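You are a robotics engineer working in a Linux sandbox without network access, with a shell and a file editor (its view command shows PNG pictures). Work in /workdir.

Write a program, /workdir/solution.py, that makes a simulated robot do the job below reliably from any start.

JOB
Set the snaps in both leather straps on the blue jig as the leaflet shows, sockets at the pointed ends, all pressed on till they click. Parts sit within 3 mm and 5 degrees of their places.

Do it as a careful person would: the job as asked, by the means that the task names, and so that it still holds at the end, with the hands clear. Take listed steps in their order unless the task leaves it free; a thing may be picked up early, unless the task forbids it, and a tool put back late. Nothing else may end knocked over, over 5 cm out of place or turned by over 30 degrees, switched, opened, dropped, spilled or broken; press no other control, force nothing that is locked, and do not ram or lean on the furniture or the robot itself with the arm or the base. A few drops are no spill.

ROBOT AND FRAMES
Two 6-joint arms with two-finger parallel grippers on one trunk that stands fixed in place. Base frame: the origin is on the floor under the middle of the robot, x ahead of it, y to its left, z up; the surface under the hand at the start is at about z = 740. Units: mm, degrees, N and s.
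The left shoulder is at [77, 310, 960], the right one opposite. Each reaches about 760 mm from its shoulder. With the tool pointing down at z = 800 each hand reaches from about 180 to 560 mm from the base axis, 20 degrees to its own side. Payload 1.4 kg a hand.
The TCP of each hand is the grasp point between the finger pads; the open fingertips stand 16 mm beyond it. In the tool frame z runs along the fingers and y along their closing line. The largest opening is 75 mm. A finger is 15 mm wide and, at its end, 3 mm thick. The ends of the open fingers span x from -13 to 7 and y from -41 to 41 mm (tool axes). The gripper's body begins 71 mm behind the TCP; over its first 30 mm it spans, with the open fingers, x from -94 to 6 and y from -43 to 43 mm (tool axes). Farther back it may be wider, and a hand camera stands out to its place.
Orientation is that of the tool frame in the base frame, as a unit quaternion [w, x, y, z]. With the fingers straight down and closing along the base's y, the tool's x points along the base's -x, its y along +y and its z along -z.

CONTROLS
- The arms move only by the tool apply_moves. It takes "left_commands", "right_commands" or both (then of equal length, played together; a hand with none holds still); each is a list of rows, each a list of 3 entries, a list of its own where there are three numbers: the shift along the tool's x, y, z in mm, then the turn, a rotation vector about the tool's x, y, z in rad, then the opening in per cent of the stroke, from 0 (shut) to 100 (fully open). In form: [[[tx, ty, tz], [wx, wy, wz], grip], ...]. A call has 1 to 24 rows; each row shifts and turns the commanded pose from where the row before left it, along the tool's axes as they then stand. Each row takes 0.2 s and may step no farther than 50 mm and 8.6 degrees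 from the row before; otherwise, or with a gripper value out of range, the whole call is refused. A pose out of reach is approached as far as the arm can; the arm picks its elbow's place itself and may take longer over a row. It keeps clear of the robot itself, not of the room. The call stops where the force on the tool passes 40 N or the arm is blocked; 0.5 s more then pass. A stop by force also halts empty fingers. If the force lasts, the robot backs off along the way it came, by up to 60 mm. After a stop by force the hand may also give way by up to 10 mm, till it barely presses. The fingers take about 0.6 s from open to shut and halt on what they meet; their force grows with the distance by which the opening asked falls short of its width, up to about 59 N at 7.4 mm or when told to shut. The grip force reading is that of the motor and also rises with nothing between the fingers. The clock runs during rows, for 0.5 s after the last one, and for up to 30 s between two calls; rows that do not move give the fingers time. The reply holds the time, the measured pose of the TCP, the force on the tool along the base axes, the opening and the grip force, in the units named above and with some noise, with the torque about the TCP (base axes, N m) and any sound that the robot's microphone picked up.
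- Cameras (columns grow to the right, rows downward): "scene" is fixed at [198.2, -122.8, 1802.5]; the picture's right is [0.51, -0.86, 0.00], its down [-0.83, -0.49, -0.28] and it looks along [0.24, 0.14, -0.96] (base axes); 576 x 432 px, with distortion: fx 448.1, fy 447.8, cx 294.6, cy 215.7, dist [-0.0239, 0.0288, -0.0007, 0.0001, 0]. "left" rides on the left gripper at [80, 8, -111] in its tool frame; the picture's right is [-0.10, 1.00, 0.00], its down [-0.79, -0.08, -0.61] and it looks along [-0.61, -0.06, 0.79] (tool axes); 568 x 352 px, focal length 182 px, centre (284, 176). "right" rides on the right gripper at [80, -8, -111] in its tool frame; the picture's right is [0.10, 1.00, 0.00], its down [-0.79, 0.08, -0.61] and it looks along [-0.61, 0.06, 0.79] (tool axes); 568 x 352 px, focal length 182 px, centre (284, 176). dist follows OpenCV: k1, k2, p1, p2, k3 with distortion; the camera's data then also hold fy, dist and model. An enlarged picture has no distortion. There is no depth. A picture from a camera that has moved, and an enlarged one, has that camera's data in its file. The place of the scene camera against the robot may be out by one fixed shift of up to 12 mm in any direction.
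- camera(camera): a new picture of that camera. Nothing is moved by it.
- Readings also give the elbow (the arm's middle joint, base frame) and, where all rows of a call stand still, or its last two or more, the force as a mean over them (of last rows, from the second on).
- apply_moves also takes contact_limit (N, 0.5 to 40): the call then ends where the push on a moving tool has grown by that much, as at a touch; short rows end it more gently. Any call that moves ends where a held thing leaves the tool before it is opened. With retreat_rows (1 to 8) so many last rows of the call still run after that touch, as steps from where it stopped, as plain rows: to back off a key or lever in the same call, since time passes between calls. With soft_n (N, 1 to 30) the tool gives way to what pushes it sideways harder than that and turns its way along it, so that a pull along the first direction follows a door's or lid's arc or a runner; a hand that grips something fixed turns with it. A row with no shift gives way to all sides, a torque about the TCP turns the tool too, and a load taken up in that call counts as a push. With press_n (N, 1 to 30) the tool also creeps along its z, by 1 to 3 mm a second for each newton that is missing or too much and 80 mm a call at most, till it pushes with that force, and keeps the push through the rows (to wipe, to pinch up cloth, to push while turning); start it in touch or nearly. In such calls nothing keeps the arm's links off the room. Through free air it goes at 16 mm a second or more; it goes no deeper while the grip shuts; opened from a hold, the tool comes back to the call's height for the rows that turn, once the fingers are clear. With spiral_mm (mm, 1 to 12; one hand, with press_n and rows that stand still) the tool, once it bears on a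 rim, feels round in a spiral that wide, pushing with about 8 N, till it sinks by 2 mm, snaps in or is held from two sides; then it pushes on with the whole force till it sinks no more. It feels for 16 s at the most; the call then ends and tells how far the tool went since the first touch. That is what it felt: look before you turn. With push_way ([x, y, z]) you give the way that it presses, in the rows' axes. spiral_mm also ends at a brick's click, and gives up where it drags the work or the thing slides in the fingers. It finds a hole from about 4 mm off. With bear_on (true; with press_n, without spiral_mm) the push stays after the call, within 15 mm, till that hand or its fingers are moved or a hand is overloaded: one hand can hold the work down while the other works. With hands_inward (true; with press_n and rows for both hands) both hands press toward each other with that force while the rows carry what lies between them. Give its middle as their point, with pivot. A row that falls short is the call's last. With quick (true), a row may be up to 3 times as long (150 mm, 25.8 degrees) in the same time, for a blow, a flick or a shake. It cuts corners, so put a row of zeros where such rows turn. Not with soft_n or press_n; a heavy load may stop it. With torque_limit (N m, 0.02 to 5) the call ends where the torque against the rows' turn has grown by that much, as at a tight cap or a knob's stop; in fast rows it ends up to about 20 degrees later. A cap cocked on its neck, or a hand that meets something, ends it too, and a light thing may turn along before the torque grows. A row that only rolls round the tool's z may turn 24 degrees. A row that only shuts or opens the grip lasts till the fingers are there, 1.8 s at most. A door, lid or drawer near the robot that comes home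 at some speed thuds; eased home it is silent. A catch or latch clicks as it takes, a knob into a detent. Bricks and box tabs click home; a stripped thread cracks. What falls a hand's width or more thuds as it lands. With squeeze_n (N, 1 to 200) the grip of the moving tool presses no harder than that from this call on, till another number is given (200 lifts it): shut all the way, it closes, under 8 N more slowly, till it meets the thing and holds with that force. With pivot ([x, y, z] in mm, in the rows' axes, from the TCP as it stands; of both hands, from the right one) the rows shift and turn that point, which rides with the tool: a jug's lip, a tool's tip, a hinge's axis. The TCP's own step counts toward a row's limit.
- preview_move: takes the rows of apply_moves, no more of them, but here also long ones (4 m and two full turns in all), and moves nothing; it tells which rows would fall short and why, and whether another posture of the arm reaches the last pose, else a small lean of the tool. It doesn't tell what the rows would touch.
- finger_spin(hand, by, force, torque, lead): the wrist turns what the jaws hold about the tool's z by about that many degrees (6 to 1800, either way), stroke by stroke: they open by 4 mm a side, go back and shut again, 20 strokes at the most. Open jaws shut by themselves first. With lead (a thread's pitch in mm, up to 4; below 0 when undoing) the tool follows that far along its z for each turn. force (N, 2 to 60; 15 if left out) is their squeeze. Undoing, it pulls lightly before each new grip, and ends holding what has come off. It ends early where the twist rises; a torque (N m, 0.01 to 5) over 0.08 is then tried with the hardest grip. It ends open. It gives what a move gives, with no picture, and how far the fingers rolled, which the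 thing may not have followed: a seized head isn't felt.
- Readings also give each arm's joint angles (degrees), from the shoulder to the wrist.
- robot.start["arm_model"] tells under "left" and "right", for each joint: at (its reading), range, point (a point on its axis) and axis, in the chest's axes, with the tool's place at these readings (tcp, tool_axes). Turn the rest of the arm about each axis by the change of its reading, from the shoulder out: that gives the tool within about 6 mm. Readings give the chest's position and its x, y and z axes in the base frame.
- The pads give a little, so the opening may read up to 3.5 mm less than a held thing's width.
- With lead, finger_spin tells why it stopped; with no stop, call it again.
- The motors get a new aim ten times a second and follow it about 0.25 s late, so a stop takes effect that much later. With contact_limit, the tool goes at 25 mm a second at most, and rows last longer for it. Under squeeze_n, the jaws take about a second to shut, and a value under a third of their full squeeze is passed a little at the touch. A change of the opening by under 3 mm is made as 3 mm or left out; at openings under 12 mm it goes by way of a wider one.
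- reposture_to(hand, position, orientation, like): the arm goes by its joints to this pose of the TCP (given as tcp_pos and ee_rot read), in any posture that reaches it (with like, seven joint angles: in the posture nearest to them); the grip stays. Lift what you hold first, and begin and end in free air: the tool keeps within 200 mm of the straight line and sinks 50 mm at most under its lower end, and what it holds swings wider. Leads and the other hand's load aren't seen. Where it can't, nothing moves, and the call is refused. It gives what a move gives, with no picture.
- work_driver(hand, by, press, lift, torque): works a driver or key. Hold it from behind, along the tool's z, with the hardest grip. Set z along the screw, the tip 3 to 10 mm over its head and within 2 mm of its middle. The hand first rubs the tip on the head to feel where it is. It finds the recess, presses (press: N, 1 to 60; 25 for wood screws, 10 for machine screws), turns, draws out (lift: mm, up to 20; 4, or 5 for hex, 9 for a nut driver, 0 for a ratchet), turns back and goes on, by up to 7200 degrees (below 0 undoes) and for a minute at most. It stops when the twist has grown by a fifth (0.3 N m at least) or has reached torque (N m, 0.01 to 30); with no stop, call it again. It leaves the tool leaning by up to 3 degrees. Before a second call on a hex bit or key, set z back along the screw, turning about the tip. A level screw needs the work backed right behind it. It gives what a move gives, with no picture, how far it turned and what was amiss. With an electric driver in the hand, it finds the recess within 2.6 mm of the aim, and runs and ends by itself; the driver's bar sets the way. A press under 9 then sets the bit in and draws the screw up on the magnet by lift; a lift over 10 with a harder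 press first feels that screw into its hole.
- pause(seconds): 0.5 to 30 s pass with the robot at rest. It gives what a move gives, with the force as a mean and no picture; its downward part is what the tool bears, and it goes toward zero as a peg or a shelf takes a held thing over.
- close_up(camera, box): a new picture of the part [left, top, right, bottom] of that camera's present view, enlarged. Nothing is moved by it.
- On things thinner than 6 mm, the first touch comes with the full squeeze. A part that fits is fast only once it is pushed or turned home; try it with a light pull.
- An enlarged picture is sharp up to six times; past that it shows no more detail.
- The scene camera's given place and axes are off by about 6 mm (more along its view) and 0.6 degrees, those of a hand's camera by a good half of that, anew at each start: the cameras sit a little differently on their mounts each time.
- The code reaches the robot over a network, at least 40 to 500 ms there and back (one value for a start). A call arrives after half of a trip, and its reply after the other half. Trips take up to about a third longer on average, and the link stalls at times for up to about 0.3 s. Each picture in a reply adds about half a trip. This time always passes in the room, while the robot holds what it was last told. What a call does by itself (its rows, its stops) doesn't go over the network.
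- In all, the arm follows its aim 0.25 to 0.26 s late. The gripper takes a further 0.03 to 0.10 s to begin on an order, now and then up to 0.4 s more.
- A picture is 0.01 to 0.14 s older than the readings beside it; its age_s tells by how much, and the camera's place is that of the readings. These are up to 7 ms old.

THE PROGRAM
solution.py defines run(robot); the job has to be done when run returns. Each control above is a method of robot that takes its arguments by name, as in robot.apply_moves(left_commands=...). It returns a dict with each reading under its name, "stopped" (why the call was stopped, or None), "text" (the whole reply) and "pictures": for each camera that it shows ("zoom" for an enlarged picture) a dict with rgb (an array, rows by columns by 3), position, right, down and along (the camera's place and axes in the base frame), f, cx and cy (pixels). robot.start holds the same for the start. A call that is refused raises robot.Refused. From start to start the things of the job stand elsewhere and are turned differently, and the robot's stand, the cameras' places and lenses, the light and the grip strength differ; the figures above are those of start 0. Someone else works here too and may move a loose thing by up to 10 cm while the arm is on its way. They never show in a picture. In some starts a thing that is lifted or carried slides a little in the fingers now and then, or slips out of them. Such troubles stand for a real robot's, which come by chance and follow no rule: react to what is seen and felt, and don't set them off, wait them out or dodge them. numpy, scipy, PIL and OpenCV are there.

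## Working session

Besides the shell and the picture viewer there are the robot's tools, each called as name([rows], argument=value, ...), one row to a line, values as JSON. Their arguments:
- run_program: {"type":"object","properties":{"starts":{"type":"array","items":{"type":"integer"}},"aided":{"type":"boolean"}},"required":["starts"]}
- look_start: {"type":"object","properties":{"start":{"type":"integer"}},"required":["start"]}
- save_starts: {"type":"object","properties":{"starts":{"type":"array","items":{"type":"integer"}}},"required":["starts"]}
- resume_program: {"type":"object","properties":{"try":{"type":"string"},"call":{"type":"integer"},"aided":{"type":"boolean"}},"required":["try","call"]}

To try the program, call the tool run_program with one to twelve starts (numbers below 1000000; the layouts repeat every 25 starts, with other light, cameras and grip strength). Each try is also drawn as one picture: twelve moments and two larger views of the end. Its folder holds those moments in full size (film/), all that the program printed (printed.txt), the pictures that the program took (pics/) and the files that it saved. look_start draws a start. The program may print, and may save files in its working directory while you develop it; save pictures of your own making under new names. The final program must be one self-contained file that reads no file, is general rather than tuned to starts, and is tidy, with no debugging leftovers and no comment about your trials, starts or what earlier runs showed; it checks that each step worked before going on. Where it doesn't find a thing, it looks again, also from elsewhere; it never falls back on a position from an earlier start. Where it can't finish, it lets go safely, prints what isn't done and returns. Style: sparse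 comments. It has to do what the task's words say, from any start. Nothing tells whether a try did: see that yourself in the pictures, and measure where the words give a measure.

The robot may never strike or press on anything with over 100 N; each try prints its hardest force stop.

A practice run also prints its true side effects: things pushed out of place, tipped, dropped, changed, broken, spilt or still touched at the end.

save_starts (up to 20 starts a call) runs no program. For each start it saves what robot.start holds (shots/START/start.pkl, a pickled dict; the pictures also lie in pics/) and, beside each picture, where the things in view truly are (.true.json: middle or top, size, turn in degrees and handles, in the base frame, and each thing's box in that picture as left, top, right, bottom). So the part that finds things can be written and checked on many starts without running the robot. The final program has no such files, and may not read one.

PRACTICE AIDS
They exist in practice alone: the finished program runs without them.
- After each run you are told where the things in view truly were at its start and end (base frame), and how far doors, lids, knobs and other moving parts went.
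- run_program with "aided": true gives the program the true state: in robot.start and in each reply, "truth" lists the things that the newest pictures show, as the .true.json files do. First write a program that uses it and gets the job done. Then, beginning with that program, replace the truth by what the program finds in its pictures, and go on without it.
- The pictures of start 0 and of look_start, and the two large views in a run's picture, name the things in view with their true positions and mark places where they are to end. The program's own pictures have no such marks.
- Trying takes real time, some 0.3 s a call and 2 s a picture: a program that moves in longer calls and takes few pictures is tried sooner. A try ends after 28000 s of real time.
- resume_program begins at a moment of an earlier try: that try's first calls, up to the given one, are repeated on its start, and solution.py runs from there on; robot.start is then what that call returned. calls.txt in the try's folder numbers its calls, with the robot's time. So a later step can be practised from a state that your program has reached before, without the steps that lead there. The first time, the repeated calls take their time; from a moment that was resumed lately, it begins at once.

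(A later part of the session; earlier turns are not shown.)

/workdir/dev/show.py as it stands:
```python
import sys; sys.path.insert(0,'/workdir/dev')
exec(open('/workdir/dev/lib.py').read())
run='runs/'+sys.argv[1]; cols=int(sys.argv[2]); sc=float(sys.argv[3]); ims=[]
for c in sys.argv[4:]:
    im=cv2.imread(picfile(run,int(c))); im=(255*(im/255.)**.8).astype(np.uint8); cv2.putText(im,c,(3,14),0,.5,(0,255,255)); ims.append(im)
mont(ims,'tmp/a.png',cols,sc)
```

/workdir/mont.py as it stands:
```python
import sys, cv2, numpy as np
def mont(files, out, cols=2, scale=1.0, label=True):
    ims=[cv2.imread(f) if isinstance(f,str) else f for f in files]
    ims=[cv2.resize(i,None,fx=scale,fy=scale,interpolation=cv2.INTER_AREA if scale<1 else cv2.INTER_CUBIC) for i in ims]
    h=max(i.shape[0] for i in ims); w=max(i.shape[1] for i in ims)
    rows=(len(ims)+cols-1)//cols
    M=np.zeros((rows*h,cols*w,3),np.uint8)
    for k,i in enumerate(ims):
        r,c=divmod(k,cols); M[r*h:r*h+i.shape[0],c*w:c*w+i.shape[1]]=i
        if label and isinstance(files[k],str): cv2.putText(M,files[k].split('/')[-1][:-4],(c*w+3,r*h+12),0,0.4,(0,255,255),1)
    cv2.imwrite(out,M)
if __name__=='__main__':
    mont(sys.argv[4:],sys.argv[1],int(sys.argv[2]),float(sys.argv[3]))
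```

run_program(starts=[16,4,6,8,9,10], aided=true)

```text
start 16: the program ran to its end; ended at 1172 s after 820 calls; force stops 0; side effects: none; picture: runs/030_start16/film.png
truly, at the start (base frame, mm): snap jig middle [499.0, -37.0, 751.0], turned 7.0 degrees; brass snap cap middle [515.0, 310.0, 767.0], turned -79.0 degrees; brass snap cap middle [524.0, 261.0, 767.0], turned -79.0 degrees; brass snap cap middle [534.0, 212.0, 767.0], turned -79.0 degrees; brass snap cap middle [543.0, 163.0, 767.0], turned -79.0 degrees; brown leather strap middle [676.0, 4.0, 756.0], turned -90.0 degrees; nickel snap cap middle [499.0, -176.0, 767.0], turned -115.0 degrees; nickel snap cap middle [478.0, -222.0, 767.0], turned -115.0 degrees; nickel snap cap middle [457.0, -267.0, 767.0], turned -115.0 degrees; nickel snap cap middle [435.0, -312.0, 767.0], turned -115.0 degrees; black leather strap middle [740.0, 4.0, 756.0], turned -90.0 degrees; brass snap socket middle [585.0, 222.0, 763.0], turned -79.0 degrees; brass snap socket middle [566.0, 320.0, 763.0], turned -79.0 degrees; brass snap stud middle [594.0, 172.0, 764.0], turned -79.0 degrees; brass snap stud middle [575.0, 271.0, 764.0], turned -79.0 degrees; nickel snap socket middle [504.0, -289.0, 763.0], turned -115.0 degrees
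truly, at the end (base frame, mm): snap jig middle [499.0, -37.0, 751.0], turned 7.0 degrees; brass snap cap middle [580.0, -3.0, 759.0], turned -106.0 degrees; brown leather strap middle [487.0, -14.0, 758.0], turned 7.0 degrees; nickel snap cap middle [459.0, -73.0, 759.0], turned -98.0 degrees; nickel snap cap middle [546.0, -61.0, 759.0], turned -97.0 degrees; nickel snap cap middle [587.0, -56.0, 759.0], turned -94.0 degrees; black leather strap middle [494.0, -69.0, 758.0], turned 8.0 degrees; brass snap socket middle [411.0, -24.0, 764.0], turned -110.0 degrees; brass snap socket middle [453.0, -19.0, 764.0], turned -119.0 degrees; brass snap stud middle [539.0, -8.0, 764.0], turned -98.0 degrees; brass snap stud middle [580.0, -3.0, 764.0], turned -97.0 degrees; nickel snap socket middle [459.0, -73.0, 764.0], turned -81.0 degrees; nickel snap socket middle [418.0, -78.0, 764.0], turned -93.0 degrees; nickel snap stud middle [587.0, -56.0, 764.0], turned -87.0 degrees; nickel snap stud middle [546.0, -61.0, 764.0], turned -86.0 degrees; nickel parts board middle [490.0, -255.0, 752.0], turned -115.0 degrees
ALL DONE

start 4: the program ran to its end; ended at 1768 s after 1121 calls; force stops 1, the hardest at 40 N; side effects: none; picture: runs/030_start4/film.png
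truly, at the start (base frame, mm): snap jig middle [425.0, 28.0, 751.0], turned 11.0 degrees; brass snap cap middle [423.0, 439.0, 767.0], turned -80.0 degrees; brass snap cap middle [431.0, 390.0, 767.0], turned -80.0 degrees; brass snap cap middle [440.0, 340.0, 767.0], turned -80.0 degrees; brass snap cap middle [448.0, 291.0, 767.0], turned -80.0 degrees; brown leather strap middle [622.0, 92.0, 756.0], turned -93.0 degrees; nickel snap cap middle [562.0, -168.0, 767.0], turned -79.0 degrees; nickel snap cap middle [572.0, -217.0, 767.0], turned -79.0 degrees; nickel snap cap middle [581.0, -266.0, 767.0], turned -79.0 degrees; nickel snap cap middle [591.0, -315.0, 767.0], turned -79.0 degrees; black leather strap middle [686.0, 88.0, 756.0], turned -93.0 degrees; brass snap socket middle [491.0, 349.0, 763.0], turned -80.0 degrees; brass snap socket middle [474.0, 448.0, 763.0], turned -80.0 degrees; brass snap stud middle [499.0, 300.0, 764.0], turned -80.0 degrees; brass snap stud middle [482.0, 398.0, 764.0], turned -80.0 degrees; nickel snap socket middle [632.0, -256.0, 763.0], turned -79.0 degrees
truly, at the end (base frame, mm): snap jig middle [425.0, 28.0, 751.0], turned 11.0 degrees; brown leather strap middle [412.0, 51.0, 758.0], turned 11.0 degrees; nickel snap cap middle [347.0, -18.0, 759.0], turned -51.0 degrees; nickel snap cap middle [389.0, -9.0, 759.0], turned -33.0 degrees; nickel snap cap middle [474.0, 7.0, 759.0], turned -44.0 degrees; nickel snap cap middle [515.0, 15.0, 759.0], turned -38.0 degrees; black leather strap middle [423.0, -4.0, 758.0], turned 11.0 degrees; brass snap socket middle [337.0, 36.0, 764.0], turned -130.0 degrees; brass snap socket middle [378.0, 44.0, 764.0], turned -141.0 degrees; brass snap stud middle [462.0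, 60.0, 764.0], turned -99.0 degrees; brass snap stud middle [505.0, 67.0, 764.0], turned -124.0 degrees; nickel snap socket middle [389.0, -9.0, 764.0], turned -40.0 degrees; nickel snap socket middle [347.0, -18.0, 764.0], turned -48.0 degrees; nickel snap stud middle [515.0, 15.0, 764.0], turned -35.0 degrees; nickel snap stud middle [474.0, 7.0, 764.0], turned -16.0 degrees; brass parts board middle [461.0, 369.0, 752.0], turned -80.0 degrees
ALL DONE

start 6: the program ran to its end; ended at 1506 s after 1060 calls; force stops 1, the hardest at 62 N; side effects: none; picture: runs/030_start6/film.png
truly, at the start (base frame, mm): snap jig middle [489.0, -41.0, 751.0], turned -5.0 degrees; brass snap cap middle [446.0, 217.0, 767.0], turned -52.0 degrees; brass snap cap middle [477.0, 178.0, 767.0], turned -52.0 degrees; brass snap cap middle [508.0, 138.0, 767.0], turned -52.0 degrees; brass snap cap middle [539.0, 99.0, 767.0], turned -52.0 degrees; brown leather strap middle [682.0, -64.0, 756.0], turned -86.0 degrees; nickel snap cap middle [453.0, -242.0, 767.0], turned -83.0 degrees; nickel snap cap middle [459.0, -292.0, 767.0], turned -83.0 degrees; nickel snap cap middle [465.0, -342.0, 767.0], turned -83.0 degrees; nickel snap cap middle [471.0, -391.0, 767.0], turned -83.0 degrees; black leather strap middle [746.0, -60.0, 756.0], turned -86.0 degrees; brass snap socket middle [549.0, 170.0, 763.0], turned -52.0 degrees; brass snap socket middle [487.0, 249.0, 763.0], turned -52.0 degrees; brass snap stud middle [580.0, 131.0, 764.0], turned -52.0 degrees; brass snap stud middle [518.0, 210.0, 764.0], turned -52.0 degrees; nickel snap socket middle [517.0, -335.0, 763.0], turned -83.0 degrees
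truly, at the end (base frame, mm): snap jig middle [489.0, -41.0, 751.0], turned -5.0 degrees; brass snap cap middle [576.0, -24.0, 759.0], turned -73.0 degrees; brown leather strap middle [483.0, -16.0, 758.0], turned -5.0 degrees; nickel snap cap middle [444.0, -68.0, 759.0], turned -49.0 degrees; nickel snap cap middle [530.0, -75.0, 759.0], turned -49.0 degrees; nickel snap cap middle [573.0, -77.0, 759.0], turned -50.0 degrees; black leather strap middle [478.0, -71.0, 758.0], turned -4.0 degrees; brass snap socket middle [407.0, -10.0, 764.0], turned -80.0 degrees; brass snap socket middle [449.0, -14.0, 764.0], turned -85.0 degrees; brass snap stud middle [534.0, -21.0, 764.0], turned 78.0 degrees; brass snap stud middle [576.0, -24.0, 764.0], turned -74.0 degrees; nickel snap socket middle [444.0, -68.0, 764.0], turned -48.0 degrees; nickel snap socket middle [403.0, -65.0, 764.0], turned -57.0 degrees; nickel snap stud middle [573.0, -77.0, 764.0], turned -46.0 degrees; nickel snap stud middle [530.0, -75.0, 764.0], turned -59.0 degrees; nickel parts board middle [488.0, -314.0, 752.0], turned -83.0 degrees
ALL DONE

start 8: the program ran to its end; ended at 1165 s after 710 calls; force stops 0; side effects: none; picture: runs/030_start8/film.png
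truly, at the start (base frame, mm): snap jig middle [446.0, -71.0, 751.0], turned -6.0 degrees; brass snap cap middle [408.0, 293.0, 767.0], turned -87.0 degrees; brass snap cap middle [411.0, 243.0, 767.0], turned -87.0 degrees; brass snap cap middle [413.0, 193.0, 767.0], turned -87.0 degrees; brass snap cap middle [415.0, 143.0, 767.0], turned -87.0 degrees; brown leather strap middle [626.0, 4.0, 756.0], turned -90.0 degrees; nickel snap cap middle [476.0, -197.0, 767.0], turned -101.0 degrees; nickel snap cap middle [467.0, -246.0, 767.0], turned -101.0 degrees; nickel snap cap middle [457.0, -295.0, 767.0], turned -101.0 degrees; nickel snap cap middle [447.0, -344.0, 767.0], turned -101.0 degrees; black leather strap middle [690.0, 4.0, 756.0], turned -90.0 degrees; brass snap socket middle [465.0, 196.0, 763.0], turned -87.0 degrees; brass snap socket middle [460.0, 296.0, 763.0], turned -87.0 degrees; brass snap stud middle [467.0, 146.0, 764.0], turned -87.0 degrees; brass snap stud middle [463.0, 246.0, 764.0], turned -87.0 degrees; nickel snap socket middle [508.0, -306.0, 763.0], turned -101.0 degrees
truly, at the end (base frame, mm): snap jig middle [446.0, -71.0, 751.0], turned -6.0 degrees; brass snap cap middle [534.0, -56.0, 759.0], turned -118.0 degrees; brown leather strap middle [440.0, -45.0, 758.0], turned -6.0 degrees; nickel snap cap middle [400.0, -97.0, 759.0], turned -81.0 degrees; nickel snap cap middle [487.0, -106.0, 759.0], turned -80.0 degrees; nickel snap cap middle [527.0, -110.0, 759.0], turned -81.0 degrees; black leather strap middle [434.0, -101.0, 758.0], turned -6.0 degrees; brass snap socket middle [364.0, -38.0, 764.0], turned -113.0 degrees; brass snap socket middle [406.0, -42.0, 764.0], turned -132.0 degrees; brass snap stud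 middle [492.0, -52.0, 764.0], turned -107.0 degrees; brass snap stud middle [534.0, -56.0, 764.0], turned -107.0 degrees; nickel snap socket middle [400.0, -97.0, 764.0], turned -71.0 degrees; nickel snap socket middle [358.0, -93.0, 764.0], turned -78.0 degrees; nickel snap stud middle [527.0, -110.0, 764.0], turned -72.0 degrees; nickel snap stud middle [487.0, -106.0, 764.0], turned -90.0 degrees; brass parts board middle [438.0, 220.0, 752.0], turned -87.0 degrees
ALL DONE

start 9: the program ran to its end; ended at 2509 s after 1592 calls; force stops 0; side effects: ss black strap is still touched; picture: runs/030_start9/film.png
truly, at the start (base frame, mm): snap jig middle [511.0, 50.0, 751.0], turned -90.0 degrees; brass snap cap middle [549.0, 429.0, 767.0], turned -115.0 degrees; brass snap cap middle [528.0, 383.0, 767.0], turned -115.0 degrees; brass snap cap middle [507.0, 338.0, 767.0], turned -115.0 degrees; brass snap cap middle [487.0, 292.0, 767.0], turned -115.0 degrees; brown leather strap middle [625.0, 78.0, 756.0], turned -95.0 degrees; nickel snap cap middle [516.0, -205.0, 767.0], turned -70.0 degrees; nickel snap cap middle [534.0, -252.0, 767.0], turned -70.0 degrees; nickel snap cap middle [551.0, -299.0, 767.0], turned -70.0 degrees; nickel snap cap middle [568.0, -345.0, 767.0], turned -70.0 degrees; black leather strap middle [689.0, 73.0, 756.0], turned -95.0 degrees; brass snap socket middle [555.0, 316.0, 763.0], turned -115.0 degrees; brass snap socket middle [596.0, 407.0, 763.0], turned -115.0 degrees; brass snap stud middle [534.0, 271.0, 764.0], turned -115.0 degrees; brass snap stud middle [575.0, 362.0, 764.0], turned -115.0 degrees; nickel snap socket middle [600.0, -280.0, 763.0], turned -70.0 degrees
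truly, at the end (base frame, mm): snap jig middle [511.0, 50.0, 751.0], turned -90.0 degrees; brass snap cap middle [535.0, -35.0, 759.0], turned -167.0 degrees; brass snap cap middle [535.0, 7.0, 759.0], turned -160.0 degrees; brass snap cap middle [535.0, 93.0, 759.0], turned -141.0 degrees; brass snap cap middle [534.0, 134.0, 759.0], turned -138.0 degrees; brown leather strap middle [535.0, 58.0, 758.0], turned -90.0 degrees; nickel snap cap middle [482.0, 134.0, 759.0], turned -45.0 degrees; nickel snap cap middle [482.0, 6.0, 759.0], turned -45.0 degrees; nickel snap cap middle [482.0, -36.0, 759.0], turned -31.0 degrees; black leather strap middle [482.0, 53.0, 774.0], turned -89.0 degrees; nickel snap socket middle [600.0, -280.0, 763.0], turned -70.0 degrees; nickel snap socket middle [565.0, -187.0, 763.0], turned -70.0 degrees; nickel snap stud middle [617.0, -327.0, 764.0], turned -70.0 degrees; nickel snap stud middle [582.0, -234.0, 764.0], turned -70.0 degrees; strap rest middle [657.0, 71.0, 747.0], turned -95.0 degrees; brass parts board middle [541.0, 350.0, 752.0], turned -115.0 degrees
FAILED 1589 <run_path>.Trouble: the black strap misses its posts

start 10: the program ran to its end; ended at 1427 s after 889 calls; force stops 0; side effects: none; picture: runs/030_start10/film.png
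truly, at the start (base frame, mm): snap jig middle [448.0, -85.0, 751.0], turned 179.0 degrees; brass snap cap middle [507.0, 249.0, 767.0], turned -64.0 degrees; brass snap cap middle [529.0, 204.0, 767.0], turned -64.0 degrees; brass snap cap middle [551.0, 159.0, 767.0], turned -64.0 degrees; brass snap cap middle [573.0, 115.0, 767.0], turned -64.0 degrees; brown leather strap middle [626.0, -96.0, 756.0], turned -90.0 degrees; nickel snap cap middle [500.0, -287.0, 767.0], turned -115.0 degrees; nickel snap cap middle [479.0, -333.0, 767.0], turned -115.0 degrees; nickel snap cap middle [458.0, -378.0, 767.0], turned -115.0 degrees; nickel snap cap middle [437.0, -423.0, 767.0], turned -115.0 degrees; black leather strap middle [690.0, -96.0, 756.0], turned -90.0 degrees; brass snap socket middle [598.0, 182.0, 763.0], turned -64.0 degrees; brass snap socket middle [554.0, 272.0, 763.0], turned -64.0 degrees; brass snap stud middle [620.0, 137.0, 764.0], turned -64.0 degrees; brass snap stud middle [576.0, 227.0, 764.0], turned -64.0 degrees; nickel snap socket middle [505.0, -400.0, 763.0], turned -115.0 degrees
truly, at the end (base frame, mm): snap jig middle [448.0, -85.0, 751.0], turned 179.0 degrees; brass snap cap middle [362.0, -108.0, 759.0], turned -105.0 degrees; brass snap cap middle [491.0, -110.0, 759.0], turned -97.0 degrees; brown leather strap middle [457.0, -110.0, 758.0], turned 179.0 degrees; nickel snap cap middle [405.0, -54.0, 759.0], turned -76.0 degrees; nickel snap cap middle [364.0, -53.0, 759.0], turned -59.0 degrees; black leather strap middle [457.0, -55.0, 758.0], turned 178.0 degrees; brass snap socket middle [533.0, -110.0, 764.0], turned -93.0 degrees; brass snap socket middle [491.0, -110.0, 764.0], turned -107.0 degrees; brass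 snap stud middle [405.0, -109.0, 764.0], turned -99.0 degrees; brass snap stud middle [362.0, -108.0, 764.0], turned -141.0 degrees; nickel snap socket middle [492.0, -56.0, 764.0], turned -73.0 degrees; nickel snap socket middle [534.0, -57.0, 764.0], turned -88.0 degrees; nickel snap stud middle [364.0, -53.0, 764.0], turned -58.0 degrees; nickel snap stud middle [405.0, -54.0, 764.0], turned -76.0 degrees; nickel parts board middle [492.0, -366.0, 752.0], turned -115.0 degrees
ALL DONE
```

```bash
cd /workdir && for s in 16 4 6 8 9 10; do echo "== $s"; grep -E "SETBACK|>>|across|landing" runs/030_start$s/log.txt | grep -v "click" | cut -c1-220 | head -30; done
```

```text
== 16
[568]   >> apply_moves ['heard: snap']
[602]   >> apply_moves ['heard: snap']
[633]   >> apply_moves ['heard: snap']
[668]   >> apply_moves ['heard: snap']
[708]   >> apply_moves ['heard: snap']
[743]   >> apply_moves ['heard: snap']
[777]   >> apply_moves ['heard: snap']
[814]   >> apply_moves ['heard: snap']
== 4
[544] SETBACK the black strap misses its posts
[603]   >> apply_moves ['heard: snap']
[638]   >> apply_moves ['heard: snap']
[686] SETBACK the brass stud has turned in the fingers
[686] landing [390. 150. 740.] 0 -16 0 0.6801623311487541
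[762] SETBACK the brass stud has turned in the fingers
[762] landing [390. 125. 740.] 0 0 0 1.3003481494726619
[859]   >> apply_moves ['heard: snap']
[899]   >> apply_moves ['heard: snap']
[934]   >> apply_moves ['heard: snap']
[972]   >> apply_moves ['heard: snap']
[987] SETBACK the nickel stud does not sit in the fingers
[995] across right [np.float64(62.07501496077268), 32, 1] 30.37550652529315
[1015] landing [290. 100. 740.] 0 0 0.4401740555829292 0.7441643242951925
[1050]   >> apply_moves ['stopped in row 1 (left hand): the force on the tool passed its limit at 40 N (the readings are from after the stop); the commanded pose is now the measured one']
[1076]   >> apply_moves ['heard: snap']
[1115]   >> apply_moves ['heard: snap']
== 6
[520]   >> apply_moves ['heard: snap']
[550]   >> apply_moves ['heard: snap']
[602]   >> apply_moves ['stopped in row 7 (left hand): the arm was blocked; the commanded pose is now the measured one']
[630]   >> apply_moves ['stopped in row 7 (left hand): the arm was blocked; the commanded pose is now the measured one']
[669]   >> apply_moves ['stopped in row 7 (left hand): the arm was blocked; the commanded pose is now the measured one']
[691]   >> apply_moves ['stopped in row 7 (left hand): the arm was blocked; the commanded pose is now the measured one']
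[702] SETBACK the brass stud has turned in the fingers
[702] landing [310.   0. 740.] 0 4 0 0.787294344861882
[735] SETBACK the brass stud does not sit in the fingers
[767] SETBACK the brass stud does not sit in the fingers
[790] SETBACK the brass stud does not sit in the fingers
[814] SETBACK the brass stud does not sit in the fingers
[872]   >> apply_moves ['heard: snap', 'stopped in row 6 (left hand): the force on the tool passed its limit at 62 N (the readings are from after the stop); the commanded pose is now the measured one']
[916]   >> apply_moves ['heard: snap']
[956]   >> apply_moves ['heard: snap']
[993]   >> apply_moves ['heard: snap']
[1024]   >> apply_moves ['heard: snap']
[1054]   >> apply_moves ['heard: snap']
== 8
[435]   >> apply_moves ['heard: snap']
[471]   >> apply_moves ['heard: snap']
[516]   >> apply_moves ['heard: snap']
[555]   >> apply_moves ['heard: snap']
[591]   >> apply_moves ['heard: snap']
[626]   >> apply_moves ['heard: snap']
[662]   >> apply_moves ['heard: snap']
[704]   >> apply_moves ['heard: snap']
== 9
[560] SETBACK the black strap misses its posts
[671] SETBACK the black strap misses its posts
[827] SETBACK the black strap misses its posts
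[940] SETBACK the black strap misses its posts
[1093] SETBACK the black strap misses its posts
[1190] SETBACK the black strap misses its posts
[1336] SETBACK the black strap misses its posts
[1448] SETBACK the black strap misses its posts
[1589] SETBACK the black strap misses its posts
== 10
[386]   >> apply_moves ["right hand out of reach, approached as far as the arm can: row 4 (row 4: the arm would meet the robot's body; short by 10.0 mm and 0.0 degrees)"]
[387]   >> apply_moves ["right hand out of reach, approached as far as the arm can: row 2 (row 2: the arm would meet the robot's body; short by 6.0 mm and 0.0 degrees)"]
[510]   >> apply_moves ['heard: snap']
[555]   >> apply_moves ['heard: snap']
[598]   >> apply_moves ['heard: snap']
[667] SETBACK the brass stud has turned in the fingers
[667] landing [270. -75. 740.] 0 -4 0 0.7831306838226489
[719]   >> apply_moves ['heard: snap']
[767]   >> apply_moves ['heard: snap']
[799]   >> apply_moves ['heard: snap']
[842]   >> apply_moves ['heard: snap']
[883]   >> apply_moves ['heard: snap']
```

```bash
cd /workdir && grep -E "====|strap over|STRAP down|plan|edge|SETBACK|LIES|retrieve" runs/030_start9/log.txt | tail -70 | cut -c1-170
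```

```text
[1018]  STRAP down [-83.75   1.07  11.92  86.25   1.49  11.32]
[1023]  strap over [-82.47   2.72  15.63  87.53   3.08  16.15]
[1026]  STRAP down [-82.51   2.22  11.91  87.49   2.36  11.59]
[1044]  strap over [-82.87   1.03  16.27  87.13   1.23  17.14]
[1047]  STRAP down [-82.47   1.57  12.01  87.53   2.43  11.61]
[1065]  strap over [-81.77   3.31  15.98  88.22   3.28  16.5 ]
[1068]  STRAP down [-80.66   3.99  11.89  89.33   4.39  11.45]
[1089]  strap over [-83.44   0.24  17.24  86.56   0.13  17.62]
[1092]  STRAP down [-82.56   0.08  12.08  87.44  -0.25  11.5 ]
[1093] SETBACK the black strap misses its posts
[1112]  strap over [-82.62   1.84  16.54  87.38   1.96  17.22]
[1115]  STRAP down [-83.05   0.69  12.02  86.95   0.76  11.37]
[1123]  strap over [-83.12   1.47  16.22  86.88   1.74  16.79]
[1126]  STRAP down [-82.8    1.88  11.95  87.19   2.09  11.41]
[1138]  strap over [-82.48   2.25  16.24  87.52   2.02  16.56]
[1141]  STRAP down [-82.59   1.88  11.9   87.4    1.7   11.36]
[1155]  strap over [-83.27   1.02  16.86  86.73   1.52  16.56]
[1158]  STRAP down [-82.43   0.58  11.97  87.57   0.93  11.35]
[1172]  strap over [-82.2    3.01  15.66  87.8    3.73  16.27]
[1175]  STRAP down [-82.38   1.95  11.93  87.62   2.61  11.31]
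[1186]  strap over [-84.12  -0.09  15.18  85.87   0.22  15.7 ]
[1189]  STRAP down [-85.25  -1.02  11.95  84.74  -0.71  11.33]
[1190] SETBACK the black strap misses its posts
[1200]  retrieve (np.float64(0.7657431485634245), np.float64(0.9155844155844156), array([300.21,  77.81, 742.68, 344.24, -86.39, 743.26]), np.float64(0.21631372996679532)
[1200] plan left 52.0 0 [-18.35   0.    13.51] None
[1208] edge at [2.07 1.21 1.  ] [ 0.04 -0.18  0.26]
[1213] edge grip 30.8 True [-0.02  0.04  0.02] [0.02 0.11 0.02]
[1229]  strap over [-82.9    1.58  15.29  87.1    1.55  16.28]
[1232]  STRAP down [-83.     0.76  11.74  87.     0.62  11.26]
[1243]  strap over [-82.68   2.09  15.69  87.32   2.16  16.27]
[1246]  STRAP down [-82.62   1.2   11.64  87.38   1.14  11.27]
[1276]  strap over [-82.08   2.43  16.07  87.92   2.02  17.12]
[1279]  STRAP down [-82.34   0.59  11.87  87.66   1.34  11.5 ]
[1288]  strap over [-83.66   0.51  14.96  86.34   0.42  15.16]
[1291]  STRAP down [-83.35   0.76  11.8   86.65   0.67  11.44]
[1313]  strap over [-81.85   3.52  16.1   88.15   3.73  16.86]
[1316]  STRAP down [-81.26   3.49  11.87  88.74   3.63  11.76]
[1332]  strap over [-83.57  -0.29  16.03  86.43  -0.16  16.87]
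[1335]  STRAP down [-82.99  -0.22  12.07  87.01  -0.17  11.63]
[1336] SETBACK the black strap misses its posts
[1363]  strap over [-82.4    1.88  16.01  87.6    2.41  16.64]
[1366]  STRAP down [-82.5    1.14  11.87  87.5    1.61  11.42]
[1386]  strap over [-82.36   1.8   16.54  87.63   2.71  16.82]
[1389]  STRAP down [-82.92   1.73  11.97  87.07   2.88  11.61]
[1402]  strap over [-82.22   3.2   16.78  87.78   3.19  17.61]
[1405]  STRAP down [-82.76   2.4   11.94  87.24   2.52  11.33]
[1415]  strap over [-83.48   0.12  15.85  86.52   0.15  16.06]
[1418]  STRAP down [-82.64  -0.66  12.01  87.36  -0.79  11.5 ]
[1429]  strap over [-81.76   3.8   16.56  88.24   3.97  16.75]
[1432]  STRAP down [-82.2    2.38  12.01  87.8    2.48  11.44]
[1444]  strap over [-83.68   0.4   16.26  86.32   0.26  16.22]
[1447]  STRAP down [-83.82  -0.83  11.95  86.18  -1.29  11.43]
[1448] SETBACK the black strap misses its posts
[1458]  retrieve (np.float64(0.785184003423611), np.float64(0.9102564102564102), array([300.3 ,  78.62, 741.66, 344.94, -85.41, 742.69]), np.float64(0.7879295830162197))
[1458] plan left 52.0 0 [-18.35   0.    13.51] None
[1468] edge at [2.69 0.86 1.13] [-0.02 -0.07 -0.02]
[1473] edge grip 30.8 True [0.03 0.02 0.09] [ 0.02  0.09 -0.03]
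[1493]  strap over [-83.1    2.02  16.85  86.9    2.33  16.82]
[1496]  STRAP down [-83.75   0.62  11.89  86.25   0.94  11.35]
[1523]  strap over [-82.6    1.81  16.97  87.4    1.7   17.64]
[1526]  STRAP down [-82.81   0.57  11.9   87.19   0.87  11.45]
[1537]  strap over [-82.42   2.04  15.41  87.58   2.35  15.22]
[1540]  STRAP down [-82.63   1.43  11.9   87.37   1.77  11.32]
[1557]  strap over [-83.82   1.17  15.95  86.18   1.61  15.9 ]
[1560]  STRAP down [-83.45   1.29  12.01  86.54   1.66  11.45]
[1573]  strap over [-82.23   2.79  15.78  87.77   3.31  15.75]
[1576]  STRAP down [-81.64   2.91  11.96  88.35   3.35  11.34]
[1585]  strap over [-83.61   0.24  17.32  86.39   1.05  17.67]
[1588]  STRAP down [-84.24  -1.72  11.94  85.75  -0.24  11.41]
[1589] SETBACK the black strap misses its posts
```

```bash
cd /workdir && sed -n '/\[1458\]/,/\[1500\]/p' runs/030_start9/log.txt | cut -c1-170 | head -70; ls runs/030_start9/dbg | awk -F_ '$1>1490 && $1<1500'
```

```text
[1458]    reg l jig seek True 0.81/0.86 [-0.21 -1.1  -1.75  0.13 -0.26 -0.03]
[1458]  retrieve (np.float64(0.785184003423611), np.float64(0.9102564102564102), array([300.3 ,  78.62, 741.66, 344.94, -85.41, 742.69]), np.float64(0.7879295830162197))
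[1458] plan left 52.0 0 [-18.35   0.    13.51] None
[1460]    reg l black strap seek True 0.92/0.97 [-0.23 -2.33 -0.81 -0.04  0.03 -0.22]
[1460]    reg l jig aside True 0.80/0.89 [-0.88  0.18  0.56  0.25 -0.57  0.03]
[1461]    settle 3 1 [-1.79  0.8  -2.03] room 58
[1462]    reg l black strap track True 0.95/0.99 [ 1.11  0.43 -1.62 -0.17 -0.09  0.09]
[1462]    reg l jig aside True 0.75/0.83 [ 0.07  0.31  0.4   0.15 -0.03  0.02]
[1462]    settle 3 0 [-0.83 -0.03 -3.09] room 58
[1463]    settle 1.5 1 [ 1.14 -0.63 -0.05] room 62
[1464]    reg l black strap track True 0.92/0.97 [ 0.91 -0.02 -0.67 -0.09 -0.04  0.04]
[1464]    reg l jig aside True 0.77/0.84 [ 0.05  0.32  0.36  0.11 -0.04  0.01]
[1465]    settle 1.5 1 [ 1.13 -0.38 -0.6 ] room 62
[1466]    reg l black strap track True 0.97/0.99 [ 0.01 -0.11 -0.1  -0.03 -0.01 -0.04]
[1466]    reg l jig aside True 0.75/0.81 [ 0.    0.11  0.16  0.04 -0.05 -0.  ]
[1466]    settle 1.5 0 [ 0.91 -1.45 -0.57] room 62
[1468]    reg l black strap track True 0.92/0.97 [ 0.24  0.03 -0.24 -0.05 -0.02  0.03]
[1468]    reg l jig aside True 0.78/0.85 [-0.01  0.12  0.19  0.02 -0.05  0.03]
[1468] edge at [2.69 0.86 1.13] [-0.02 -0.07 -0.02]
[1470]    reg l black strap track True 0.96/0.99 [-1.12 -0.02 -0.26 -0.03 -0.    0.08]
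[1473]    held True [0.03 0.02 0.09] [ 0.02  0.09 -0.03]
[1473] edge grip 30.8 True [0.03 0.02 0.09] [ 0.02  0.09 -0.03]
[1476]    reg l jig seek True 0.50/1.00 0.50/1.00 0.14/0.29 0.05/0.72 0.09/0.29 [ 0.08 -0.    0.43  0.03  0.01  0.11]
[1476]    held True [ 0.06 -0.02 -0.05] [ 0.07  0.04 -0.  ]
[1477]    settle 2.5 1 [-0.55  0.36 -0.07] room 31
[1478]    reg l jig track True 0.62/1.00 [ 0.49  0.32 -0.18 -0.07  0.01  0.11]
[1478]    held True [-0.06  0.02  0.05] [-0.02 -0.    0.01]
[1478]    settle 2.5 0 [-0.37 -0.65  0.02] room 31
[1480]    settle 0.65 2 [-0.33 -0.38 -0.78] room 34
[1481]    reg l jig track True 0.69/1.00 [ 0.32  0.05 -0.09 -0.05  0.04  0.01]
[1481]    held True [-0.02 -0.01  0.02] [-0.03 -0.02  0.  ]
[1485]    settle 0.65 4 [-0.08 -0.04 -1.54] room 34
[1486]    reg l jig track True 0.69/1.00 [-0.39  0.04  0.12  0.    0.04 -0.07]
[1486]    held True [ 0.03 -0.   -0.03] [-0.01  0.01  0.01]
[1488]    settle 0.65 2 [-0.36 -0.55 -0.22] room 34
[1489]    reg l jig track True 0.62/1.00 [-0.12  0.02  0.06 -0.01  0.05 -0.06]
[1489]    held True [-0.02 -0.    0.01] [0.03 0.02 0.01]
[1490]    settle 0.65 1 [ 0.37 -0.23  0.15] room 34
[1491]    reg l jig track True 0.69/1.00 [ 0.14 -0.05  0.14 -0.01  0.03 -0.01]
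[1491]    held True [-0.06  0.    0.01] [-0.01  0.   -0.  ]
[1492]    settle 0.65 1 [0.4  0.37 0.65] room 34
[1493]    reg l jig track True 0.69/1.00 [ 0.46  0.18 -0.11 -0.03 -0.01  0.07]
[1493]    held True [0.02 0.   0.01] [ 0.01 -0.01  0.01]
[1493]    settle 0.65 0 [ 0.09 -0.72  0.73] room 34
[1493]  strap over [-83.1    2.02  16.85  86.9    2.33  16.82]
[1496]    reg l jig track True 0.69/1.00 [ 0.27  0.3   0.2   0.   -0.01  0.07]
[1496]    held True [-0.12  0.    0.2 ] [-0.04 -0.32 -0.01]
[1496]  STRAP down [-83.75   0.62  11.89  86.25   0.94  11.35]
[1499]    settle 0.65 2 [-0.6  -0.09  0.34] room 34
[1500]    reg l jig track True 0.69/1.00 [-0.12  0.32 -0.41  0.03  0.03  0.05]
1491_55_held.jpg
1493_56_held.jpg
1496_57_held.jpg
```

```bash
cd /workdir && python3 -c "
import cv2
from mont import mont
mont([cv2.imread('runs/030_start9/dbg/'+f) for f in ('1493_56_held.jpg','1496_57_held.jpg')],'tmp/a.png',2,1)
"; python3 dev/show.py 030_start9 1 3 1496; cp tmp/a.png tmp/b.png;  python3 -c "
import cv2
from mont import mont
mont([cv2.imread('runs/030_start9/dbg/'+f) for f in ('1493_56_held.jpg','1496_57_held.jpg')],'tmp/a.png',2,1)
"
```

```text
(no output)
```

View /workdir/tmp/b.png

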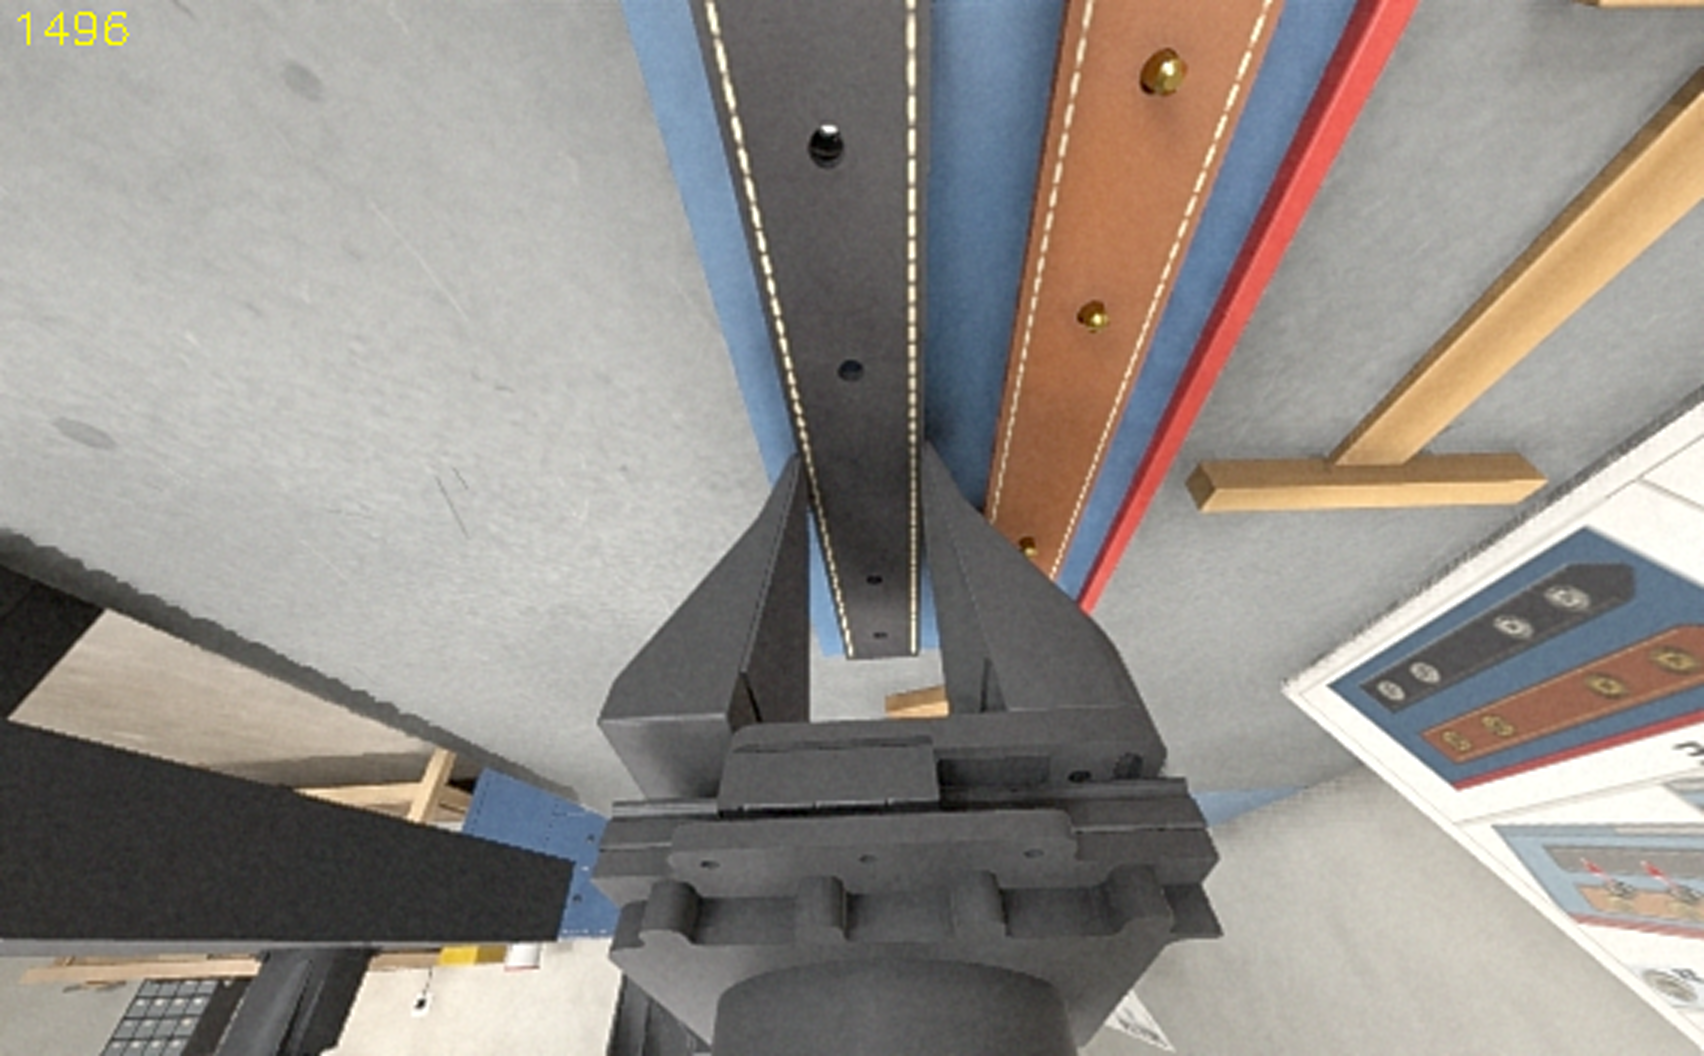

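```bash
cd /workdir && for s in 16 4 6 8 10; do echo "== $s"; grep -E "strap over|STRAP down|plan|LIES" runs/030_start$s/log.txt | cut -c1-120 | head -30; done; grep -E "strap over|STRAP down|plan|LIES" runs/030_start9/log.txt | head -12 | cut -c1-120
```

```text
== 16
[372] plan left 24.0 -45 [ -3.42 -13.79   8.43] (array([360. , 105. , 743.5]), np.float64(-14.999999999999996))
[398] plan right 52.0 0 [-19.83   0.    13.59] None
[423]  strap over [-82.54   1.08  15.2   87.45   0.56  16.93]
[426]  STRAP down [-82.98   0.54  10.83  87.01   0.    10.69]
[429]  strap over [-83.22   1.07  15.04  86.77   0.71  17.05]
[432]  STRAP down [-85.51  -0.31   1.05  84.48  -0.72   1.58]
[435] LIES 0.7034144918133266 0.8301886792452831 [ 0.38 -0.23  0.18  0.38 -0.55  0.2 ]
[435] plan left 24.0 -45 [-98.42 -13.79   8.43] (array([ 340. , -280. ,  743.5]), np.float64(-90.00000000000001))
[466] plan right 52.0 4 [64.17  0.   13.59] None
[510]  strap over [-81.71   0.33  16.42  88.27   0.46  18.59]
[513]  STRAP down [-84.2   -0.28   6.86  85.8   -0.09   5.94]
[516] LIES 0.9139017059253808 0.968421052631579 [0.6  0.4  0.12 0.6  0.21 0.14]
== 4
[340] plan left 24.0 -45 [  0.   -12.78   7.42] (array([360. , 210. , 743.5]), np.float64(-30.00000000000003))
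[366] plan left 52.0 0 [-16.87   0.    13.3 ] None
[387]  strap over [-83.2   -2.04  14.33  86.8   -2.16  15.21]
[390]  STRAP down [-84.01  -1.4   10.96  85.98  -1.7   10.61]
[399]  strap over [-83.19  -2.25  14.85  86.81  -2.63  16.14]
[402]  STRAP down [-84.26  -1.46  10.92  85.74  -1.92  10.65]
[411]  strap over [-81.85  -2.68  14.82  88.13  -2.91  17.09]
[414]  STRAP down [-82.47  -2.01  10.96  87.53  -2.44  10.8 ]
[417]  strap over [-83.72  -1.26  14.15  86.28  -1.37  15.35]
[420]  STRAP down [-85.34  -0.21  10.6   84.48  -0.5    2.95]
[431]  strap over [-81.8   -3.47  15.41  88.2   -3.21  16.58]
[434]  STRAP down [-82.88  -2.53  10.92  87.12  -2.38  10.84]
[442]  strap over [-83.52  -1.33  15.15  86.47  -1.37  16.65]
[445]  STRAP down [-85.94   1.14   3.55  84.05   1.12   1.85]
[448] LIES 0.7757094480731667 0.8522727272727273 [-0.07  1.1   0.25 -0.07  1.28  0.25]
[448] plan left 24.0 -45 [-95.   -12.78   7.42] (array([320. , 280. , 743.5]), np.float64(-105.0))
[477] plan left 52.0 0 [ 3.13  0.   13.3 ] None
[498]  strap over [-83.4   -1.46  14.63  86.6   -1.99  14.93]
[501]  STRAP down [-83.57  -1.54  11.43  86.43  -2.15  10.67]
[505]  strap over [-83.07  -1.69  14.68  86.92  -1.89  16.44]
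[508]  STRAP down [-84.88  -1.08  11.48  85.12  -1.44  11.18]
[515]  strap over [-83.43  -2.54  15.85  86.57  -2.32  16.33]
[518]  STRAP down [-83.32  -2.81  11.47  86.68  -2.7   10.89]
[523]  strap over [-83.69  -1.22  14.82  86.31  -0.45  15.92]
[526]  STRAP down [-83.7   -1.61  11.46  86.3   -1.76  10.85]
[532]  strap over [-82.28  -3.55  14.82  87.7   -3.87  16.84]
[535]  STRAP down [-83.53  -3.31  11.42  86.47  -4.06  10.89]
[540]  strap over [-83.89  -0.48  15.06  86.09   0.05  17.68]
[543]  STRAP down [-85.07   0.34  11.26  84.93   0.68  10.45]
[558]  strap over [-82.7   -2.21  15.76  87.29  -2.75  17.7 ]
== 6
[327] plan right 24.0 -45 [ -0.   -12.78   7.42] (array([380. , 175. , 743.5]), np.float64(-59.99999999999999))
[352] plan left 52.0 0 [-19.83   0.    13.59] None
[380]  strap over [-83.52  -0.85  15.47  86.48  -1.19  16.17]
[383]  STRAP down [-82.65  -1.36  10.95  87.35  -1.69  10.37]
[390]  strap over [-82.35  -1.59  15.63  87.63  -1.44  18.12]
[393]  STRAP down [-83.12  -1.13  10.83  86.88  -1.05  10.4 ]
[397]  strap over [-82.55  -1.68  15.47  87.44  -1.58  16.85]
[400]  STRAP down [-82.62  -1.61  10.89  87.38  -1.51  10.34]
[406]  strap over [-83.83  -0.62  15.27  86.15  -0.79  18.12]
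[409]  STRAP down [-85.77   0.9    1.04  84.23   0.78   1.48]
[412] LIES 0.6878159574951668 0.8257575757575758 [-0.63  0.88  0.21 -0.63  0.57  0.19]
[412] plan right 24.0 -35 [ 88.   -13.51   6.96] (array([ 320. , -245. ,  743.5]), np.float64(-45.000000000000014))
[443] plan right 52.0 0 [-16.87   0.    13.3 ] None
[475]  strap over [-82.9    0.7   13.55  87.09   0.68  15.45]
[478]  STRAP down [-84.84  -1.23   1.05  85.16  -1.44   0.52]
[481] LIES 0.8724588871585667 0.9375 [-0.05 -1.19 -0.   -0.05 -1.35 -0.09]
== 8
[276] plan left 24.0 -45 [ -5.   -13.74   8.38] (array([ 360. , -280. ,  743.5]), np.float64(-90.00000000000001))
[309] plan right 52.0 0 [-16.87   0.    13.3 ] None
[333]  strap over [-82.56   1.52  15.74  87.44   1.27  16.84]
[336]  STRAP down [-83.74   0.61  10.84  86.26   0.25  10.89]
[340]  strap over [-83.18   1.66  15.99  86.81   1.65  18.23]
[343]  STRAP down [-84.63   0.59   1.55  85.37   0.29   1.09]
[346] LIES 0.8236348192527998 0.8917910447761194 [0.36 0.79 0.22 0.36 0.4  0.25]
[346] plan left 24.0 -35 [-98.42 -14.68   7.78] (array([ 340. , -280. ,  743.5]), np.float64(-105.0))
[375] plan right 52.0 0 [-4.58  0.   12.96] None
[395]  strap over [-82.84   1.14  14.87  87.13   1.13  17.84]
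[398]  STRAP down [-85.35  -0.21   1.15  84.65  -0.25   0.83]
[401] LIES 0.553388479157505 0.847682119205298 [ 0.13 -0.23  0.06  0.13 -0.25  0.06]
== 10
[304] plan right 24.0 -35 [ 88.   -13.51   6.96] (array([ 320. , -245. ,  743.5]), np.float64(-59.99999999999999))
[329] plan right 52.0 0 [10.42  0.   12.96] None
[357]  strap over [-87.13  -0.9   16.76  82.86  -1.22  14.79]
[360]  STRAP down [-85.44  -0.51   4.43  84.55  -0.9    5.44]
[363] LIES 0.7269815859375115 0.8690909090909091 [-0.64 -0.57  0.15 -0.64 -0.84  0.22]
[363] plan right 24.0 -35 [ 88.   -13.51   6.96] (array([ 300. , -245. ,  743.5]), np.float64(-59.99999999999999))
[389] plan right 52.0 0 [11.87  0.   13.3 ] None
[418]  strap over [-87.67  -1.7   17.71  82.32  -1.65  16.24]
[421]  STRAP down [-87.22  -1.48  10.54  82.77  -1.55  11.07]
[428]  strap over [-86.87  -2.07  16.42  83.13  -1.9   15.12]
[431]  STRAP down [-86.58  -1.9   11.01  83.42  -1.63  11.14]
[438]  strap over [-88.    -2.32  17.89  81.99  -2.31  16.11]
[441]  STRAP down [-86.21  -2.02  10.93  83.79  -1.73  10.96]
[446]  strap over [-86.38  -1.32  18.02  83.62  -1.15  16.52]
[449]  STRAP down [-84.32  -0.48   1.65  85.68  -0.29   2.41]
[452] LIES 0.7215918931000747 0.9146341463414634 [ 0.22 -0.6   0.19  0.22 -0.46  0.21]
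[348] plan left 24.0 -45 [-95.   -12.78   7.42] (array([ 320. , -105. ,  743.5]), np.float64(-135.0))
[375] plan left 52.0 4 [-22.8    0.    13.36] None
[411]  strap over [-83.61   1.4   16.21  86.39   2.06  16.07]
[414]  STRAP down [-84.39  -0.12   4.01  85.61   0.37   2.69]
[417] LIES 0.752541109962446 0.89272030651341 [ 0.85 -0.03  0.33  0.85  0.37  0.32]
[417] plan left 24.0 -45 [-95.   -12.78   7.42] (array([320. , -70. , 743.5]), np.float64(-135.0))
[446] plan left 52.0 0 [-18.35   0.    13.51] None
[482]  strap over [-82.84   2.13  16.56  87.16   2.28  16.7 ]
[485]  STRAP down [-83.62   1.5   11.46  86.38   1.69  11.  ]
[490]  strap over [-83.31   1.41  16.68  86.69   2.22  17.06]
[493]  STRAP down [-82.36   2.01  11.54  87.64   2.69  10.98]
[507]  strap over [-82.46   2.19  16.3   87.54   2.71  16.44]
```

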